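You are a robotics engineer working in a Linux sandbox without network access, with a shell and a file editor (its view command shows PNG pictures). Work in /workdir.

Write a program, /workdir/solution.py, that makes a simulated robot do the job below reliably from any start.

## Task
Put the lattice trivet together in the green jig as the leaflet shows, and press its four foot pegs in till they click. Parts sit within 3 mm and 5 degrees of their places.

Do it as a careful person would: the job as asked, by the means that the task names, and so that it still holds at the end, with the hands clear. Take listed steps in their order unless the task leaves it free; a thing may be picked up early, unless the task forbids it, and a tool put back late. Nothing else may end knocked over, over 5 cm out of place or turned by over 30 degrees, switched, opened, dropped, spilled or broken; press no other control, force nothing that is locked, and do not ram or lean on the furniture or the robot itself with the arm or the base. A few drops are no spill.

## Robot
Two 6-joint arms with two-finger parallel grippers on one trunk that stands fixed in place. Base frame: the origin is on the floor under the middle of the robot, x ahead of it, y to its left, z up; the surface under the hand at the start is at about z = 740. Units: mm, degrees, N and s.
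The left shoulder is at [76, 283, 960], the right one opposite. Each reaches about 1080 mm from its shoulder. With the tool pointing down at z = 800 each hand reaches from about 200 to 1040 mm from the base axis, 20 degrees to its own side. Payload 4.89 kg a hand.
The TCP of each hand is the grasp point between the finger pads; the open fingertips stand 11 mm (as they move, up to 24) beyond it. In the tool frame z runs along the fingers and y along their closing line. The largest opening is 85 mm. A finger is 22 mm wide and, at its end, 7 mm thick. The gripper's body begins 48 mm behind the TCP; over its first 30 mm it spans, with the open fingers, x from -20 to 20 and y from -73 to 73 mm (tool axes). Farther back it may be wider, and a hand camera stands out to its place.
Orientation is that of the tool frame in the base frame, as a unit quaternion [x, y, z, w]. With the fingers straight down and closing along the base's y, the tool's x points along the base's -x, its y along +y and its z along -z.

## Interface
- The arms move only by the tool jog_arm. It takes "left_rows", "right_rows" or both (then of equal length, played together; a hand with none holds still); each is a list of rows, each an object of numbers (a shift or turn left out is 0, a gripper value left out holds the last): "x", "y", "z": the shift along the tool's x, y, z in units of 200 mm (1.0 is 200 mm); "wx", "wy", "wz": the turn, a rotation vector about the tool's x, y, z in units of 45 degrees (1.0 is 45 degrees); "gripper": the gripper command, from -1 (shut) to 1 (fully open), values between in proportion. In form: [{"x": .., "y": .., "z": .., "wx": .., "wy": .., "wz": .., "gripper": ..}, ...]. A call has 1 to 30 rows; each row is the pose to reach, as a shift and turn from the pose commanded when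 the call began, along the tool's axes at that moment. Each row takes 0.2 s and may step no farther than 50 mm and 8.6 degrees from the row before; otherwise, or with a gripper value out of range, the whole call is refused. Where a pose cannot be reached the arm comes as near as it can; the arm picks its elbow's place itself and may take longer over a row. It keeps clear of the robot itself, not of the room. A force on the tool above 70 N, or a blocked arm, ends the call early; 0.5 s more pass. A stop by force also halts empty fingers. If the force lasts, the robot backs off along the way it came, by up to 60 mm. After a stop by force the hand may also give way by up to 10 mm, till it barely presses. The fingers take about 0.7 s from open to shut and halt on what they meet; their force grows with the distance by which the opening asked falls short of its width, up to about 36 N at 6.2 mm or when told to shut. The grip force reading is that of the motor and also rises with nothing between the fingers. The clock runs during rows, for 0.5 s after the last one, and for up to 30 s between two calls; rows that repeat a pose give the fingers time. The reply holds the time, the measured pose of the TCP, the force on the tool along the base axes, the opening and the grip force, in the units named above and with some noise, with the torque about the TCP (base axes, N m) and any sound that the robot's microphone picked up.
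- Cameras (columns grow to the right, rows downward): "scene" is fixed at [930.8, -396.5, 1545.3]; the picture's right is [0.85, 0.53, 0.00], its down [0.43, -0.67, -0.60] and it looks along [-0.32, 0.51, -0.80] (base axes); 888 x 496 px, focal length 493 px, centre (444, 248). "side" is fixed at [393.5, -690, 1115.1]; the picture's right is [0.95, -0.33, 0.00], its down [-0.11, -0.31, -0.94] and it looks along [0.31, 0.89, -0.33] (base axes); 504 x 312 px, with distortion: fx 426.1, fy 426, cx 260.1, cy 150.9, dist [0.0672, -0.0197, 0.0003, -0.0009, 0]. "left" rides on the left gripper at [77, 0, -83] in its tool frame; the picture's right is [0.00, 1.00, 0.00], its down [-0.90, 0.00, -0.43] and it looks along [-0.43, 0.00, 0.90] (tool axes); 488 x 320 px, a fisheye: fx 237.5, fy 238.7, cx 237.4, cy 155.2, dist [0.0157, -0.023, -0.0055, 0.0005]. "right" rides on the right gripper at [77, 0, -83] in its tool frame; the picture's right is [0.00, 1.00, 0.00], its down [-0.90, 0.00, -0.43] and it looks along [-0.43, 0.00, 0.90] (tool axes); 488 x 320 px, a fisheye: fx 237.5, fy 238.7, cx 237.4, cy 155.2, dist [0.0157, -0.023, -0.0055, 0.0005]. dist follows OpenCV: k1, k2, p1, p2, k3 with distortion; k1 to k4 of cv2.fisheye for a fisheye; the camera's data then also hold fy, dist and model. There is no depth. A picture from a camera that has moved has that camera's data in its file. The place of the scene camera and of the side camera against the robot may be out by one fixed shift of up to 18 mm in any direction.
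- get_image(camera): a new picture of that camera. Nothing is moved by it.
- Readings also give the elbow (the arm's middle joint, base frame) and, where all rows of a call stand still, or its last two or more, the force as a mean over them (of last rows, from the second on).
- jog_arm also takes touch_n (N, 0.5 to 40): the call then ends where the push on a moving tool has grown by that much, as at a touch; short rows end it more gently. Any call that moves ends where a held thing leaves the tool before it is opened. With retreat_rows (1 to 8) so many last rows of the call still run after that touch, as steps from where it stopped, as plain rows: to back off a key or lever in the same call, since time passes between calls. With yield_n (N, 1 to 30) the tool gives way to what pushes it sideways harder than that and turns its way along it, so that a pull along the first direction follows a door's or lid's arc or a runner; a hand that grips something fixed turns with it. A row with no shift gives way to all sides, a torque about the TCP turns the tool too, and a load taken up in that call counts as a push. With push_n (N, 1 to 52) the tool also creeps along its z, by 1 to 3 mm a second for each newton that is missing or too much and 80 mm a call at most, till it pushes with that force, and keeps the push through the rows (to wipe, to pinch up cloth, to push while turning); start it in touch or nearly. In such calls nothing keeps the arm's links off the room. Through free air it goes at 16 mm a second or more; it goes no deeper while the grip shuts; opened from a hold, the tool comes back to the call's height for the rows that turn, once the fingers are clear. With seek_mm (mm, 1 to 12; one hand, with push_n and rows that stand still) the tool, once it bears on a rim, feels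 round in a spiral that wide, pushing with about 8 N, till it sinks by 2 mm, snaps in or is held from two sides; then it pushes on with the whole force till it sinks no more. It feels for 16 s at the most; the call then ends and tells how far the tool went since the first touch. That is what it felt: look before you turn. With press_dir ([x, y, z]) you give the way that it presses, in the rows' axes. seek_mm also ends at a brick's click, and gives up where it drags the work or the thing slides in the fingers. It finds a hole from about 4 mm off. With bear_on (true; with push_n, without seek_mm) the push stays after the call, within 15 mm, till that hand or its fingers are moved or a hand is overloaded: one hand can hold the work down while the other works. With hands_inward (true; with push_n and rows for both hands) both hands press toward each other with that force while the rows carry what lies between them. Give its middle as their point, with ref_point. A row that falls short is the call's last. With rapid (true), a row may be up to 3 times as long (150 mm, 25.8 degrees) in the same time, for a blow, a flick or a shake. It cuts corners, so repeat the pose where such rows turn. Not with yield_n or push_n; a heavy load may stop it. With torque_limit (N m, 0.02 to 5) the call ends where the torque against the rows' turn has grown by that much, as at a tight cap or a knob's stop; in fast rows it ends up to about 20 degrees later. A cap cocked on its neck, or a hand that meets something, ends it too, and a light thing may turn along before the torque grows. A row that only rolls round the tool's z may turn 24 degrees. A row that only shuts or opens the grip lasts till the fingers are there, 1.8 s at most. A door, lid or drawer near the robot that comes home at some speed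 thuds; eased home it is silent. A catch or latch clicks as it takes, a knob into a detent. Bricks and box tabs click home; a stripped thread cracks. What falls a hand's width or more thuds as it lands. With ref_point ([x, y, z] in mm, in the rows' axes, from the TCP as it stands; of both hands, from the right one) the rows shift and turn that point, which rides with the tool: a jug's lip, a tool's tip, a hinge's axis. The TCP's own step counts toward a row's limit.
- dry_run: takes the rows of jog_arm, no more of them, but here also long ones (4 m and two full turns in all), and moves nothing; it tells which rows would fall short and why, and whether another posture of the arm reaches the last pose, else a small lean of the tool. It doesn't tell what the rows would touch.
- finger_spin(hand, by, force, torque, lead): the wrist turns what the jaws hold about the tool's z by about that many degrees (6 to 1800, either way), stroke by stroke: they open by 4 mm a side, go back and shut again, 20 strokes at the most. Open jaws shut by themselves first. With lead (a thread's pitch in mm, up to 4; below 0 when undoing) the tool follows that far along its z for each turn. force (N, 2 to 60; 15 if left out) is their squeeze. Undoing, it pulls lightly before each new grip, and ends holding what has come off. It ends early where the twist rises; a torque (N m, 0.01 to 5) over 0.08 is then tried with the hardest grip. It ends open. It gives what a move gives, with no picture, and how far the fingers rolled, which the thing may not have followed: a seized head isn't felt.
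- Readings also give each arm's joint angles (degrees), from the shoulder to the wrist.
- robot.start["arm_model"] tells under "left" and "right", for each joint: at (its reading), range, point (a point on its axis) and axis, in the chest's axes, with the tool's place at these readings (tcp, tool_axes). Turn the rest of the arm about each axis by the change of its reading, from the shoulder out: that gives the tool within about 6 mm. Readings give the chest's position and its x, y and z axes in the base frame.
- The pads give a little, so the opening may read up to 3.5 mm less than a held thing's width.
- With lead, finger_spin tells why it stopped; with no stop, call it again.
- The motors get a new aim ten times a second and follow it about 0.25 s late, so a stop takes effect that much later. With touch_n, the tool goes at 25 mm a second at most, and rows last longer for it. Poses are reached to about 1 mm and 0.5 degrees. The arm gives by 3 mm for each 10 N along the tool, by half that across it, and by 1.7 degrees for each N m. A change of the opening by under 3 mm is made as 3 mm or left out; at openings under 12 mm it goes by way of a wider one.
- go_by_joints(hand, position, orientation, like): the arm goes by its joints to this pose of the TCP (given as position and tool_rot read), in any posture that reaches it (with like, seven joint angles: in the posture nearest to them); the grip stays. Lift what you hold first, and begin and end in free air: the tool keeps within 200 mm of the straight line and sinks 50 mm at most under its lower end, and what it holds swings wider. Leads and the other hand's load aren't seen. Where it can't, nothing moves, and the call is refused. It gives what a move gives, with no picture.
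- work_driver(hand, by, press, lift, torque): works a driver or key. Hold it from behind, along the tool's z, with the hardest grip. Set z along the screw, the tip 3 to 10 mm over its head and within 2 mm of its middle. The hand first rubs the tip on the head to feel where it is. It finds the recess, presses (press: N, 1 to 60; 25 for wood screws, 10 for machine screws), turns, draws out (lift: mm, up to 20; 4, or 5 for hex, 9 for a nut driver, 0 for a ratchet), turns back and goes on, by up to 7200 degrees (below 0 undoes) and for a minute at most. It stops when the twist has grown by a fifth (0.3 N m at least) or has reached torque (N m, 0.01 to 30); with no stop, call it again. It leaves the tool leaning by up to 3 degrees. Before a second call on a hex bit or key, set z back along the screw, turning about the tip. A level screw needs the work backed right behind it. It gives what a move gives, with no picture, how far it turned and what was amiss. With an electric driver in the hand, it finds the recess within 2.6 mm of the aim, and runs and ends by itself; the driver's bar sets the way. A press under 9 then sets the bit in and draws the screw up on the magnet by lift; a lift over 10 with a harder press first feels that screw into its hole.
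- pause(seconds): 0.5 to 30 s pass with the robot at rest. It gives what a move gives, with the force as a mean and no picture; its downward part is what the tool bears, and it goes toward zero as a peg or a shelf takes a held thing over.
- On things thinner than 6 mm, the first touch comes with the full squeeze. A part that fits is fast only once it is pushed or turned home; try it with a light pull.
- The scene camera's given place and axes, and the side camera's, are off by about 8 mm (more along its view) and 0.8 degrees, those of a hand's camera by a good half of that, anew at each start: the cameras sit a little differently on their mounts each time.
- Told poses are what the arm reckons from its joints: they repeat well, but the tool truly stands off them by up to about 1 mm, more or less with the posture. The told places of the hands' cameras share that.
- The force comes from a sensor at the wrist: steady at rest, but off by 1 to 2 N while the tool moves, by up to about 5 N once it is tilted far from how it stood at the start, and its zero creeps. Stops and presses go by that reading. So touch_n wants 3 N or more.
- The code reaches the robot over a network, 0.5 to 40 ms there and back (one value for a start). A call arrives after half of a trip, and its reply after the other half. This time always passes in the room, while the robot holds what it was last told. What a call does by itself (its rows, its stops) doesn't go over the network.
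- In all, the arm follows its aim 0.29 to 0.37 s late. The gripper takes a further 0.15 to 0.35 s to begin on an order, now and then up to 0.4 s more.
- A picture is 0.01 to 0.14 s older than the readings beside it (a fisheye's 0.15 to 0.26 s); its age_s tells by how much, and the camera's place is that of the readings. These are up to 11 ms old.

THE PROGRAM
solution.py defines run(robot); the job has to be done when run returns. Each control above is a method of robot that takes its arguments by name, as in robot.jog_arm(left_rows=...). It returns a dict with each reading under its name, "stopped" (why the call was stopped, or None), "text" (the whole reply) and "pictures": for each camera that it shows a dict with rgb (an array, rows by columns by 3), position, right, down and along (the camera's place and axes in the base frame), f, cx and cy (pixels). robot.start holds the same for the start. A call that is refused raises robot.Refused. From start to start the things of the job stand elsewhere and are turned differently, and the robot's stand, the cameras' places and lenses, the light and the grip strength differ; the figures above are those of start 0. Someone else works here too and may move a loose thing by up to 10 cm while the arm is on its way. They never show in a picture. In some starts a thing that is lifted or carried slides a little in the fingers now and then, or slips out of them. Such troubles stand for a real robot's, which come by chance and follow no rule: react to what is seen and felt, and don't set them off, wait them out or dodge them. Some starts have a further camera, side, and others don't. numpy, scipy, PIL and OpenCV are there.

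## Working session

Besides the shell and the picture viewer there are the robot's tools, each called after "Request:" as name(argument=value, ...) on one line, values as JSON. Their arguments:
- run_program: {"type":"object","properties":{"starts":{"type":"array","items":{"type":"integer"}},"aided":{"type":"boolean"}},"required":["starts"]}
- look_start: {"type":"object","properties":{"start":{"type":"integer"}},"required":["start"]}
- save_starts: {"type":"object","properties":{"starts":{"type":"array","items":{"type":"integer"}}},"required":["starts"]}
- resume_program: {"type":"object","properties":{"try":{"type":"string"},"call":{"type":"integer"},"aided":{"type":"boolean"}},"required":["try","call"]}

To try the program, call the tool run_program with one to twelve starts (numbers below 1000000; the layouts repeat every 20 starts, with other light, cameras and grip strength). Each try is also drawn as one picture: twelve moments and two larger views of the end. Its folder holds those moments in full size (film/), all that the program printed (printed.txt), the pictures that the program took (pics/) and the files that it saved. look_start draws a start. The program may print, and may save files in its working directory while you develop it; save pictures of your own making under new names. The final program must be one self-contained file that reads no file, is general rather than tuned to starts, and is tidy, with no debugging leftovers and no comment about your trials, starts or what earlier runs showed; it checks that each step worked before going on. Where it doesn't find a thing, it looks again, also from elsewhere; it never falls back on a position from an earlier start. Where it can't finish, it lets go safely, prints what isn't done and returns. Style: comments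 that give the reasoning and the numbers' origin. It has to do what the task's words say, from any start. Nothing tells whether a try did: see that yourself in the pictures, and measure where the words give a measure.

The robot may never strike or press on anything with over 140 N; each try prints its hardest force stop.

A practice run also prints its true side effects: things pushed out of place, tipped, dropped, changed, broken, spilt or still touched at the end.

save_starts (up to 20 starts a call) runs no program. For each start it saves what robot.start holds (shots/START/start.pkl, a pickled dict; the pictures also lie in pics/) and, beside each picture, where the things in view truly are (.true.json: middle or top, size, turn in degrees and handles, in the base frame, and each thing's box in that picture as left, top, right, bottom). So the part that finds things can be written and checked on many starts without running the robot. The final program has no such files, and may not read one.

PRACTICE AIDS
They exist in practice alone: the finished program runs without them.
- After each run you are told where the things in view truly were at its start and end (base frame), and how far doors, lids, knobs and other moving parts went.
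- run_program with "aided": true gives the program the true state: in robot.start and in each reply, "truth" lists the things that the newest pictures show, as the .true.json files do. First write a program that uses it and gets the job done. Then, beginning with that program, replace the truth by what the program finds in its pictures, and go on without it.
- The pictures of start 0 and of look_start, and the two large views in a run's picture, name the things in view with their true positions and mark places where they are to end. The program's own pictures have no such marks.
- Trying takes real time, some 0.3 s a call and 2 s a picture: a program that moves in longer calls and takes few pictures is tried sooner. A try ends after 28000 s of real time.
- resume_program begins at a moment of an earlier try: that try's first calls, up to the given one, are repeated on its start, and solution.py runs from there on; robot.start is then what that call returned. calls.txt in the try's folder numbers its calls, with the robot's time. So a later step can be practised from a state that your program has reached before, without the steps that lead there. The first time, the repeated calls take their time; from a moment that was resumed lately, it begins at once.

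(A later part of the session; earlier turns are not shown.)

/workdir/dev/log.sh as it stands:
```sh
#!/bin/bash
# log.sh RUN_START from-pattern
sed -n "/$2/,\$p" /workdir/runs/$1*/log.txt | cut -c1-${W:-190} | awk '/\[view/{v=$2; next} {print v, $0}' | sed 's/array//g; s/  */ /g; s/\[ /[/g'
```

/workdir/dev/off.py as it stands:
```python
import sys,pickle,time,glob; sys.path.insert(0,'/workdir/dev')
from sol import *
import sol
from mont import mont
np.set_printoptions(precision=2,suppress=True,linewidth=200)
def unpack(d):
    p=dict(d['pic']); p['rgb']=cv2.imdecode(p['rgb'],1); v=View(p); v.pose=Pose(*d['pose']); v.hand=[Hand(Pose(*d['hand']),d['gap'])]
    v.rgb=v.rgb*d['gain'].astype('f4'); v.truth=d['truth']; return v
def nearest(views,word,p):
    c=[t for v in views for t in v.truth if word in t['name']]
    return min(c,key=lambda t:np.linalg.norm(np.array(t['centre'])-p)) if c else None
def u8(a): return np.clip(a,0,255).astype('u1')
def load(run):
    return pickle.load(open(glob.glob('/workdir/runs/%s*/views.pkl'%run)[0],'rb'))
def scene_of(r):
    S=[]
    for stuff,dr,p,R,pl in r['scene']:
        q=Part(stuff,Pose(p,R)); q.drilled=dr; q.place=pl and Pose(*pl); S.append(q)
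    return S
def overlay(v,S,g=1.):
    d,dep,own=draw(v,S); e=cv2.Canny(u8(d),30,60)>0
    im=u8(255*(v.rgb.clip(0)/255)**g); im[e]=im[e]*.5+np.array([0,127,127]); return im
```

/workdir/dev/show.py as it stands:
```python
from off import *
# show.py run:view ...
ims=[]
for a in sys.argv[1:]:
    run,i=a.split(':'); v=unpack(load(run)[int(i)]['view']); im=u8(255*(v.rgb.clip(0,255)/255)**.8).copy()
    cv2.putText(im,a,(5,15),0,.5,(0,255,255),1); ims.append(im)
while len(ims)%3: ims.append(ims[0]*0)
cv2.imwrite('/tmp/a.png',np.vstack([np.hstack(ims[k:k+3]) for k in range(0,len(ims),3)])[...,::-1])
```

```bash
cd /workdir && cp solution.py /tmp/solution_015.py && cd dev && for s in 81 77 80 83; do echo "#### $s"; grep -n "no hand\|SABOTAGE\|identify" ../runs/013_start$s/log.txt | awk -F: '{print}' | cut -c1-150 | sed 's/  */ /g' | uniq -f1 | tail -n 60 | head -n 0; W=150 ./log.sh 013_start$s "SABOTAGE" | grep "no hand\|identify" | awk '!seen[$4 $5 $6 $7]++' | head -14; done
```

```text
#### 81
27] identify walnut 0.79 1800/3147 @[-24. 40. 9.] tilt 5 err [-0.3 1.1 -0.1] tt 5 roll -4 -0.018162750422707433
45] identify maple 0.74 780/3552 @[29. -136. -4.] tilt 90 err [0.7 -1. 1.5] tt 90 roll 90 -0.01324854327038247
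45] the plain maple slat lies where no hand can take it; trying again
52] identify maple 0.77 832/3329 @[29. -136. -4.] tilt 90 err [0.8 -0.8 1.5] tt 90 roll 90 -0.01633586557233878
59] identify maple 0.76 813/3330 @[29. -136. -4.] tilt 91 err [0.7 -0.8 1.5] tt 90 roll 91 -0.016481186814483805
66] identify maple 0.75 807/3328 @[29. -136. -3.] tilt 90 err [0.4 -0.8 1.4] tt 90 roll 90 -0.00968817464263669
71] identify maple 0.74 988/3447 @[6. -318. -5.] tilt 90 err [-0.1 -1.1 1. ] tt 90 roll -90 -0.0010590249947787069
75] identify maple 0.74 1025/3283 @[6. -319. -4.] tilt 90 err [-0.4 -1. 1.3] tt 90 roll -90 -0.010268946209348503
79] identify maple 0.71 1029/3249 @[7. -318. -6.] tilt 89 err [-0.3 -1.1 1.3] tt 90 roll -89 -0.01415280138208173
83] identify maple 0.72 1048/3243 @[6. -319. -5.] tilt 90 err [-0.3 -1.2 1.4] tt 90 roll -90 -0.0018811986541357468
87] identify maple 0.72 1044/3246 @[7. -318. -5.] tilt 90 err [-0.2 -1.1 1.3] tt 90 roll -90 -0.00023883528281701936
91] identify maple 0.72 1049/3229 @[6. -318. -5.] tilt 90 err [-0.6 -1.2 1.2] tt 90 roll -90 -0.006464101298908912
95] identify maple 0.70 1030/3258 @[6. -318. -5.] tilt 90 err [-0.4 -1.2 1.5] tt 90 roll -90 -0.008954207025248831
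99] identify maple 0.74 1017/3284 @[7. -318. -5.] tilt 89 err [-0.2 -1.1 1.4] tt 90 roll -89 -0.004246677034557712
#### 77
39] identify maple 0.74 1095/3486 @[63. -193. -3.] tilt 1 err [0. -0.4 -0. ] tt 0 roll 1 1.2472313987584585
53] identify peg 0.71 172/275 @[129. -71. 3.] tilt 179 err [0.5 -1.1 1.4] tt 180 roll -179 False
67] identify peg 0.78 191/306 @[115. 158. -4.] tilt 91 err [0.6 0.2 0.8] tt 90 roll 91 False
76] identify peg 0.87 192/305 @[101. 210. -4.] tilt 89 err [0.6 -0.6 0.7] tt 90 roll 89 False
85] identify peg 0.66 164/302 @[68. 136. -4.] tilt 91 err [0.8 -1. 0.7] tt 90 roll 91 False
89] the foot peg lies where no hand can take it; trying again
96] identify peg 0.70 173/275 @[129. -71. 3.] tilt 179 err [0.4 -1.2 1.5] tt 180 roll 180 False
103] identify peg 0.71 176/275 @[129. -70. 2.] tilt 179 err [0.6 -0.9 1.1] tt 180 roll 179 False
110] identify peg 0.73 174/275 @[129. -70. 3.] tilt 179 err [0.6 -1. 1.2] tt 180 roll 180 False
117] identify peg 0.75 176/275 @[129. -71. 3.] tilt 180 err [0.5 -1.1 1.5] tt 180 roll -180 False
124] identify peg 0.72 174/274 @[130. -70. 3.] tilt 180 err [0.5 -1. 1.5] tt 180 roll -180 False
133] identify peg 0.85 185/275 @[37. 189. 2.] tilt 180 err [1. 0.1 1.2] tt 180 roll -180 False
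140] identify peg 0.88 185/274 @[37. 189. 2.] tilt 180 err [0.8 0.2 1.2] tt 180 roll 180 False
147] identify peg 0.88 185/273 @[37. 189. 2.] tilt 180 err [1. 0.2 1.1] tt 180 roll 180 False
#### 80
33] identify maple 0.97 2250/2893 @[1. 23. 5.] tilt 0 err [-0.1 -1.2 0.1] tt 0 roll 0 0.006952389702764992
50] identify peg 0.82 184/307 @[66. -56. 24.] tilt 89 err [-0.2 -1.3 -0. ] tt 90 roll 89 False
59] identify peg 0.76 154/283 @[71. -43. 23.] tilt 74 err [-1. -1.4 -0.2] tt 76 roll 74 False
68] identify peg 0.57 141/269 @[123. -26. -5.] tilt 86 err [-0.2 -0.8 -0.3] tt 90 roll 86 False
76] identify peg 0.83 193/304 @[145. -53. 10.] tilt 89 err [-0.4 -1.2 -0.8] tt 90 roll 89 False
85] identify peg 0.53 166/289 @[125. -58. -5.] tilt 85 err [0.1 -1.3 -1.1] tt 90 roll 85 False
93] identify peg 0.67 128/255 @[131. -1. 2.] tilt 2 err [0.4 -1.4 -0.7] tt 0 roll -2 False
99] the foot peg lies where no hand can take it; trying again
106] identify peg 0.46 64/159 @[122. -25. -3.] tilt 95 err [-1.5 -0.9 1.7] tt 90 roll 95 False
113] identify peg 0.28 81/195 @[123. -28. -2.] tilt 138 err [-0.3 -3.6 2.5] tt 90 roll 138 False
120] identify peg 0.54 161/293 @[126. -58. -5.] tilt 82 err [0.3 -1.4 -1.4] tt 90 roll 82 False
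127] identify peg 0.48 158/287 @[125. -58. -5.] tilt 92 err [-0.3 -1.3 -0.6] tt 90 roll 92 False
134] identify peg 0.57 162/291 @[126. -58. -5.] tilt 84 err [0.1 -1.3 -1.3] tt 90 roll 84 False
141] identify peg 0.47 166/289 @[125. -58. -4.] tilt 91 err [-0.3 -1.4 -0.6] tt 90 roll 91 False
#### 83
21] identify walnut 0.92 2013/3311 @[-69. 2. 7.] tilt 3 err [-0.2 -0. -0.5] tt 2 roll 2 1.6887025191183642
38] identify maple 0.47 641/2872 @[60. -187. 20.] tilt 31 err [-3. -5.2 4.6] tt 15 roll -29 -0.13124578615234328
43] identify maple 0.56 603/3397 @[69. -196. 13.] tilt 19 err [-2.3 -2.1 -0.7] tt 19 roll 17 -0.005933274916346234
52] identify maple 0.97 1815/2955 @[23. -69. 19.] tilt 48 err [0.2 -0.6 0.8] tt 48 roll -48 0.0003028874558167975
52] the plain maple slat lies where no hand can take it; trying again
59] identify maple 0.97 1817/2926 @[23. -69. 19.] tilt 50 err [0.1 -0.6 0.8] tt 48 roll -50 0.013268068178573227
66] identify maple 0.98 1840/2937 @[23. -69. 19.] tilt 50 err [0.2 -0.5 0.8] tt 48 roll -50 0.007481205729734596
73] identify maple 0.98 1833/2959 @[23. -68. 18.] tilt 49 err [0.1 -0.4 0.7] tt 48 roll -49 0.00800419511799685
80] identify maple 0.97 1832/2939 @[23. -69. 19.] tilt 50 err [0.2 -0.6 1. ] tt 48 roll -50 0.004914908951040167
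87] identify maple 0.97 1823/2940 @[23. -69. 19.] tilt 49 err [0.1 -0.5 0.9] tt 48 roll -49 0.0027091947969027515
94] identify maple 0.97 1820/2954 @[23. -69. 18.] tilt 48 err [0.2 -0.4 0.7] tt 48 roll -48 0.001677954652670651
101] identify maple 0.97 1801/2966 @[23. -68. 18.] tilt 47 err [0.2 -0.4 0.6] tt 48 roll -47 0.0024637087123491786
108] identify maple 0.98 1825/2965 @[23. -68. 18.] tilt 48 err [0.1 -0.4 0.6] tt 48 roll -48 0.019235046870828634
115] identify maple 0.97 1805/2963 @[23. -68. 19.] tilt 48 err [0.1 -0.4 0.9] tt 48 roll -48 0.008688375531774041
```

```bash
cd /workdir/dev && python3 show.py 013_start81:45 013_start81:71 013_start77:85 013_start77:133 013_start80:100 013_start83:100 && echo ok
```

```text
ok
```

View /tmp/a.png

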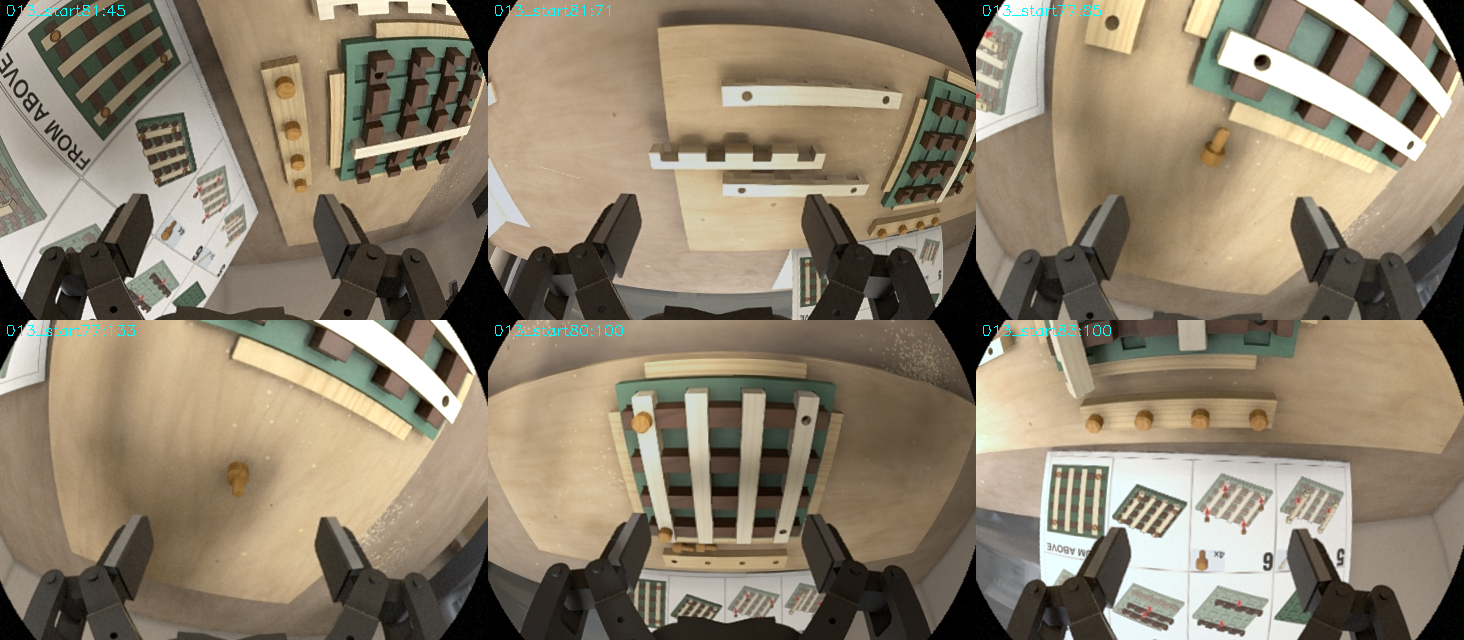

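```bash
cd /workdir/dev && W=170 ./log.sh 013_start77 "SABOTAGE foot" | grep -v "jig \[\|spots\|route" | sed -n 1,60p
```

```text
 SABOTAGE foot peg 6 12
 the foot peg slipped out of the fingers; trying again
53] identify peg 0.71 172/275 @[129. -71. 3.] tilt 179 err [0.5 -1.1 1.4] tt 180 roll -179 False
53] == foot peg [69. -69.] time 544.9
54] pick 97/226 left [0.2 -0. -0. ] [0. 0. 19.] 34 moved [0.6 -0.3 0. -0. 0. 0.2] 0.98 @[155. -24. 1.] tilt 0 err [1.1 -0.6 0.1] tt 0
54] grip 16.0 [-0.6 -0. 19. ] force 32.0
55] load 1 [-0. -0. -0.] [0. 0. -0.] 0.80 @[69. -70. 39.] tilt 0 err [1.2 -0.6 0.4] tt 0 gap 16.0
56] load 1 [0.1 0. -0. ] [0. -0. 0.] 0.86 @[69. -69. 36.] tilt 0 err [0.7 -0.5 0.5] tt 0 gap 16.0
56] touch 0 0 8.3 4.4 [0.3 -0.5] 
56] heard snap
56] press 0.0 0.0 [-4.8, 2.4, 16.1] None
56] == foot peg [-69. -69.] time 585.6
57] pick 92/226 left [0.1 0. -0. ] [0. 0. 19.] 34 moved [1.1 0.5 0. -0. -0. 0.1] 0.93 @[154. 25. 1.] tilt 0 err [1.1 -0.4 0.7] tt 0
57] grip 16.0 [0. -0. 19.1] force 31.8
58] load 1 [-0.1 0.1 -0. ] [-0. 0. 0.] 1.00 @[-69. -68. 41.] tilt 0 err [0.5 -0. 0.6] tt 0 gap 16.0
59] load 1 [0. 0.1 -0. ] [0. -0. 0.] 0.92 @[-69. -68. 35.] tilt 0 err [0.8 -0. 0.4] tt 0 gap 16.0
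59] touch 0 0 9.2 5.4 [-0.1 -0.3] 
59] heard snap
59] press 0.6 0.0 [-4.4, 2.4, 18.5] None
59] == foot peg [69. 69.] time 623.3
60] pick 81/226 left [0.5 -0. -0. ] [0. 0. 19.] 34 moved [0.6 0.3 0. -0. 0. 0.5] 0.90 @[154. 76. 2.] tilt 0 err [0.7 -0.5 0.7] tt 0
60] grip 16.0 [-0.1 -0. 18.7] force 31.8
60] SABOTAGE foot peg 7 12
60] the foot peg slipped out of the fingers; trying again
67] identify peg 0.78 191/306 @[115. 158. -4.] tilt 91 err [0.6 0.2 0.8] tt 90 roll 91 False
67] == foot peg [69. 69.] time 675.7
68] pick 133/227 left [18.8 40. 0. ] [-20.7 0. 9.5] 34 moved [-0. -0.2 1. -0.4 0. -0. ] 1.00 @[114. 158. -4.] tilt 90 err [-0.4 0.1 0.6] tt 90
68] grip 15.7 [6.1 -0. 22.1] force 32.3
69] load 1 [1.8 0.1 0. ] [0. -0. -0.] 0.82 @[115. 159. 21.] tilt 90 err [1.3 -0.1 0.6] tt 90 gap 15.7
69] load 1 [-0.1 0.1 0.7] [-0. -0.5 -0. ] 0.86 @[114. 158. 21.] tilt 91 err [-0.5 -0.7 1.4] tt 90 gap 15.7
69] SABOTAGE foot peg 15 26
69] the foot peg slipped out of the fingers; trying again
76] identify peg 0.87 192/305 @[101. 210. -4.] tilt 89 err [0.6 -0.6 0.7] tt 90 roll 89 False
76] == foot peg [69. 69.] time 738.8
77] pick 111/206 left [-19.9 50. 0. ] [-18.7 0. 13. ] 34 moved [0. -0.2 1.6 0. 0. -0. ] 0.95 @[100. 211. -4.] tilt 90 err [-0.9 0.1 0.9] tt 90
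77] grip 16.0 [6.1 -0. 21.9] force 31.6
78] load 1 [4.2 0.1 0. ] [0. 0. -0.] 0.92 @[103. 209. 21.] tilt 90 err [3. -1.3 1.2] tt 90 gap 16.0
78] load 1 [1.6 -0. 0.5] [0. -0.3 0. ] 1.00 @[101. 210. 22.] tilt 90 err [0.4 -0.6 1.7] tt 90 gap 16.0
78] SABOTAGE foot peg 18 25
78] the foot peg slipped out of the fingers; trying again
85] identify peg 0.66 164/302 @[68. 136. -4.] tilt 91 err [0.8 -1. 0.7] tt 90 roll 91 False
85] == foot peg [69. 69.] time 804.8
86] pick 195/298 left [88.6 -40.9 -0. ] [-0.1 20.7 9.5] 34 moved [0.2 0. 0.5 -0. 0. -0. ] 0.79 @[68. 137. -4.] tilt 91 err [0.6 -0.5 0.7] tt 90
86] grip 15.7 [-5.8 -0. 22. ] force 31.5
87] load 1 [-0.1 -0.1 0. ] [-0. 0. 0.] 0.82 @[68. 137. 20.] tilt 91 err [0.6 -0.5 1.5] tt 90 gap 15.7
87] load 1 [-0.2 -0.1 0.4] [-0. 1. 0.] 0.79 @[68. 137. 21.] tilt 92 err [0.6 -0.6 2. ] tt 90 gap 15.7
88] load 1 [0.1 0. -0. ] [0. -0. -0.] 0.89 @[70. 69. 39.] tilt 0 err [0.2 -0.4 1.7] tt 1 gap 15.7
89] load 1 [-0. -0. -0.] [0. 0. -0.] 0.90 @[70. 68. 36.] tilt 0 err [-0.2 -0.6 1. ] tt 1 gap 15.7
89] touch 0 0 7.0 7.0 [0.1 -0.2] 
89] heard snap
89] press 0.5 0.0 [-3.6, 0.0, 18.2] None
89] == foot peg [-69. 69.] time 851.2
89] the foot peg lies where no hand can take it; trying again
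96] identify peg 0.70 173/275 @[129. -71. 3.] tilt 179 err [0.4 -1.2 1.5] tt 180 roll 180 False
96] == foot peg [-69. 69.] time 889.6
96] the foot peg lies where no hand can take it; trying again
103] identify peg 0.71 176/275 @[129. -70. 2.] tilt 179 err [0.6 -0.9 1.1] tt 180 roll 179 False
103] == foot peg [-69. 69.] time 936.9
103] the foot peg lies where no hand can take it; trying again
110] identify peg 0.73 174/275 @[129. -70. 3.] tilt 179 err [0.6 -1. 1.2] tt 180 roll 180 False
```

```bash
cd /workdir/dev && grep -h "grip " ../runs/012_start6[0-3]/log.txt | awk '{print $2}' | sort -n | uniq -c | tr '\n' ' '; echo; W=170 ./log.sh 013_start82 "SABOTAGE" | grep -v "jig \[\|spots\|route\|touch\|press\|load" | sed -n 8,34p
```

```text
      8 16.0       8 16.1      16 17.9      16 18.0 
23] put down [-89.8 -0.1 62. ] [-14. 370. 0.]
26] identify walnut 0.36 411/3028 @[0. 393. -15.] tilt 85 err [-2.3 15.8 -11.4] tt 90 roll 85 0.05556917190551758
28] identify walnut 0.79 1128/3321 @[-96. 348. -2.] tilt 1 err [-0.3 -0.3 -0.1] tt 0 roll 0 -0.05252887587943318
28] == drilled walnut slat [-69. 0.] time 215.8
29] pick 259/2567 left [87.8 -0. -0. ] [0. 0. 22.] 36 moved [0.7 0.2 -0. -0. 0. -0. ] 0.74 @[49. 246. -2.] tilt 0 err [-0.1 -0.1 -0.1] tt 0
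29] grip 18.0 [0.5 -0. 22.1] force 41.6
31] == drilled walnut slat [69. 0.] time 258.2
32] pick 627/2548 left [105.7 -0. 0. ] [0. 0. 22.] 36 moved [-0.1 -0.1 -0. -0. -0. 0. ] 0.72 @[-95. 348. -3.] tilt 0 err [-0.4 -0.2 0.6] tt 0
32] seen from close by, that one is a plain walnut slat; trying again
35] identify walnut 0.82 1131/3320 @[-96. 348. -1.] tilt 1 err [-0.5 -0.4 0.6] tt 0 roll 0 -0.07999108635568852
35] == drilled walnut slat [69. 0.] time 279.4
36] pick 603/2542 left [105.8 -0.5 -0.4] [0. 0. 22.] 36 moved [0.1 0. -0. 0. 0. 0. ] 0.73 @[-96. 348. -1.] tilt 1 err [-0.4 -0.5 0.6] tt 0
36] seen from close by, that one is a plain walnut slat; trying again
39] identify walnut 0.81 1152/3319 @[-96. 348. -1.] tilt 1 err [-0.4 -0.3 0.5] tt 0 roll 0 -0.017099819202062994
39] == drilled walnut slat [69. 0.] time 304.3
40] pick 655/2546 left [105.8 -0.3 -0.4] [0. 0. 22.] 36 moved [-0.2 -0.2 0. -0. -0. -0. ] 0.71 @[-97. 349. -1.] tilt 1 err [-0.6 -0.1 0.5] tt 0
40] seen from close by, that one is a plain walnut slat; trying again
43] identify walnut 0.81 1116/3311 @[-97. 348. -2.] tilt 0 err [-0.5 -0.4 0.4] tt 0 roll 0 -0.024013913207070726
43] == drilled walnut slat [69. 0.] time 327.4
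44] pick 599/2536 left [105.8 -0. -0. ] [0. 0. 22.] 36 moved [0.1 -0. -0. 0. -0. 0.1] 0.72 @[-97. 348. -1.] tilt 0 err [-0.5 -0.5 0.9] tt 0
44] seen from close by, that one is a plain walnut slat; trying again
47] identify walnut 0.80 1076/3316 @[-97. 348. -1.] tilt 0 err [-0.4 -0.6 0.6] tt 0 roll 0 -0.02802453915667443
47] == drilled walnut slat [69. 0.] time 351.4
48] pick 578/2549 left [105.9 -0.4 -0.2] [0. 0. 22.] 36 moved [-0.3 0.2 0. 0. 0. 0.1] 0.74 @[-96. 349. -1.] tilt 0 err [-0.3 -0.3 0.6] tt 0
48] seen from close by, that one is a plain walnut slat; trying again
51] identify walnut 0.82 1089/3306 @[-96. 348. -2.] tilt 1 err [-0.2 -0.3 -0. ] tt 0 roll 0 -0.03601573462449392
51] == drilled walnut slat [69. 0.] time 375.0
```

```bash
cd /workdir/runs && grep -h -B6 "the arm was" 013_start*/log.txt | grep -v view | cut -c1-220 | head -70
```

```text
    pick 1192/2273 right [88.7 -0.   0. ] [ 0.  0. 22.] 36 moved [-1.   1.   0.  -0.  -0.  -0.4] 1.00 @[ 107. -244.   -4.] tilt 0 err [ 0.2  0.4 -0.4] tt 0
    grip 17.9 [ 0.5 -0.  21.8] force 22.5
    route [array([ 107., -244.,   19.]), array([  80., -219.,   26.]), array([  54., -173.,   26.]), array([  27., -108.,   35.]), array([  0., -23.,  35.])]
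    SABOTAGE plain maple slat 12 35
the plain maple slat slipped out of the fingers; trying again
the arm was stopped in row 3 (right hand): the held thing left the tool; the commanded pose is now the measured one; trying again
--
    pick 647/2544 left [90.8 -0.  -0. ] [ 0.  0. 22.] 36 moved [-0.6 -0.5 -0.   0.  -0.  -0.1] 0.85 @[-63. 245.  -3.] tilt 0 err [-0.   0.2  0.4] tt 0
    grip 17.9 [ 0.  -0.  22.8] force 34.5
    route [array([-63., 245.,   8.]), array([-53., 214.,  14.]), array([-43., 163.,  20.]), array([-33.,  91.,  20.]), array([-23.,   0.,  20.])]
    SABOTAGE plain walnut slat 8 24
the plain walnut slat slipped out of the fingers; trying again
the arm was stopped in row 3 (left hand): the held thing left the tool; the commanded pose is now the measured one; trying again
--
    pick 1430/2386 right [89.1  0.  -0. ] [ 0.  0. 22.] 36 moved [-0.9  0.5 -0.   0.   0.  -0. ] 1.00 @[ 105. -244.   -3.] tilt 0 err [0.4 0.2 0.5] tt 0
    grip 17.9 [-0.  -0.  21.6] force 34.7
    route [array([ 105., -244.,   17.]), array([  79., -219.,   27.]), array([  53., -174.,   27.]), array([  26., -108.,   35.]), array([  0., -23.,  35.])]
    SABOTAGE plain maple slat 12 35
the plain maple slat slipped out of the fingers; trying again
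the arm was stopped in row 3 (right hand): the held thing left the tool; the commanded pose is now the measured one; trying again
--
    spots []
    identify maple 0.95 1876/2869 @[ 6. 70. 19.] tilt 50 err [0.2 0.4 0. ] tt 50 roll -50 0.8425200771888546
== drilled maple slat [ 0. 69.] time 645.2
    pick 1428/3137 left [  0.  -0. -20.] [  0.  -14.   24.3] 44 moved [ 0.4  0.   0.1  0.   0.1 -0. ] 0.98 @[ 6. 70. 19.] tilt 50 err [0.7 0.5 0. ] tt 50
the fingers missed the drilled maple slat; trying again
the arm was stopped in row 3 (left hand): the held thing left the tool; the commanded pose is now the measured one; trying again
--
    spots []
    identify maple 0.97 1834/2902 @[ 7. 69. 19.] tilt 54 err [-0.1 -0.1 -0. ] tt 54 roll -54 0.724920707577373
== drilled maple slat [ 0. 69.] time 706.6
    pick 1214/2799 left [  1.9   9.6 -20.1] [ -4.9 -15.3  23. ] 44 moved [ 0.1  0.1  0.2 -0.  -0.   0. ] 0.96 @[ 7. 69. 19.] tilt 54 err [ 0.   0.1 -0. ] tt 54
the fingers missed the drilled maple slat; trying again
the arm was stopped in row 3 (left hand): the held thing left the tool; the commanded pose is now the measured one; trying again
--
    spots []
    identify maple 0.96 1851/2885 @[ 6. 69. 19.] tilt 53 err [-0.3 -0.4  0.1] tt 52 roll -53 0.7678541009550186
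== drilled maple slat [ 0. 69.] time 786.9
    pick 1287/2793 left [  1.7   9.5 -20.1] [ -4.9 -14.9  23.2] 44 moved [ 0.3  0.1  0.2  0.   0.1 -0. ] 0.95 @[ 7. 69. 19.] tilt 53 err [-0.  -0.2  0.1] tt 52
the fingers missed the drilled maple slat; trying again
the arm was stopped in row 4 (left hand): the held thing left the tool; the commanded pose is now the measured one; trying again
--
    spots []
    identify maple 0.96 1942/2882 @[ 6. 69. 19.] tilt 49 err [-0.3 -0.1  0.1] tt 50 roll -49 0.7097949110114687
== drilled maple slat [ 0. 69.] time 865.9
    pick 1306/2747 left [  1.8   9.5 -20.1] [ -4.9 -13.4  24.1] 43 moved [ 0.5  0.1  0.1  0.   0.  -0. ] 0.93 @[ 7. 69. 19.] tilt 49 err [0.2 0.  0.1] tt 50
the fingers missed the drilled maple slat; trying again
the arm was stopped in row 4 (left hand): the held thing left the tool; the commanded pose is now the measured one; trying again
--
    spots []
    identify maple 0.97 1851/2899 @[ 7. 68. 19.] tilt 53 err [0.1 0.4 0.3] tt 53 roll -53 0.7662583278511342
== drilled maple slat [ 0. 69.] time 944.4
    pick 1201/2781 left [  1.7   9.4 -20.1] [ -4.9 -15.1  23.1] 44 moved [ 0.1  0.3  0.4  0.   0.1 -0.1] 0.95 @[ 7. 69. 19.] tilt 53 err [0.2 1.  0.3] tt 53
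the fingers missed the drilled maple slat; trying again
the arm was stopped in row 3 (left hand): the held thing left the tool; the commanded pose is now the measured one; trying again
--
    spots []
    identify maple 0.95 1765/2866 @[ 7. 69. 19.] tilt 52 err [0.1 0.8 0.5] tt 52 roll -52 0.8557456650481245
== drilled maple slat [ 0. 69.] time 1023.3
    pick 1288/2784 left [  1.9   9.6 -20.1] [ -4.9 -14.7  23.3] 44 moved [ 0.4 -0.1 -0.1 -0.  -0.   0. ] 0.95 @[ 8. 69. 19.] tilt 52 err [0.5 0.7 0.5] tt 52
the fingers missed the drilled maple slat; trying again
the arm was stopped in row 3 (left hand): the held thing left the tool; the commanded pose is now the measured one; trying again
--
    spots []
    identify maple 0.97 1870/2890 @[ 7. 69. 19.] tilt 53 err [ 0.5  0.7 -0. ] tt 52 roll -53 0.8380881673428208
== drilled maple slat [ 0. 69.] time 1100.6
    pick 1233/2773 left [  1.7   9.5 -20.1] [ -4.9 -14.8  23.2] 44 moved [ 0.3  0.1  0.1  0.   0.1 -0.1] 0.96 @[ 7. 69. 19.] tilt 53 err [ 0.8  0.8 -0. ] tt 52
the fingers missed the drilled maple slat; trying again
the arm was stopped in row 3 (left hand): the held thing left the tool; the commanded pose is now the measured one; trying again
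--
```

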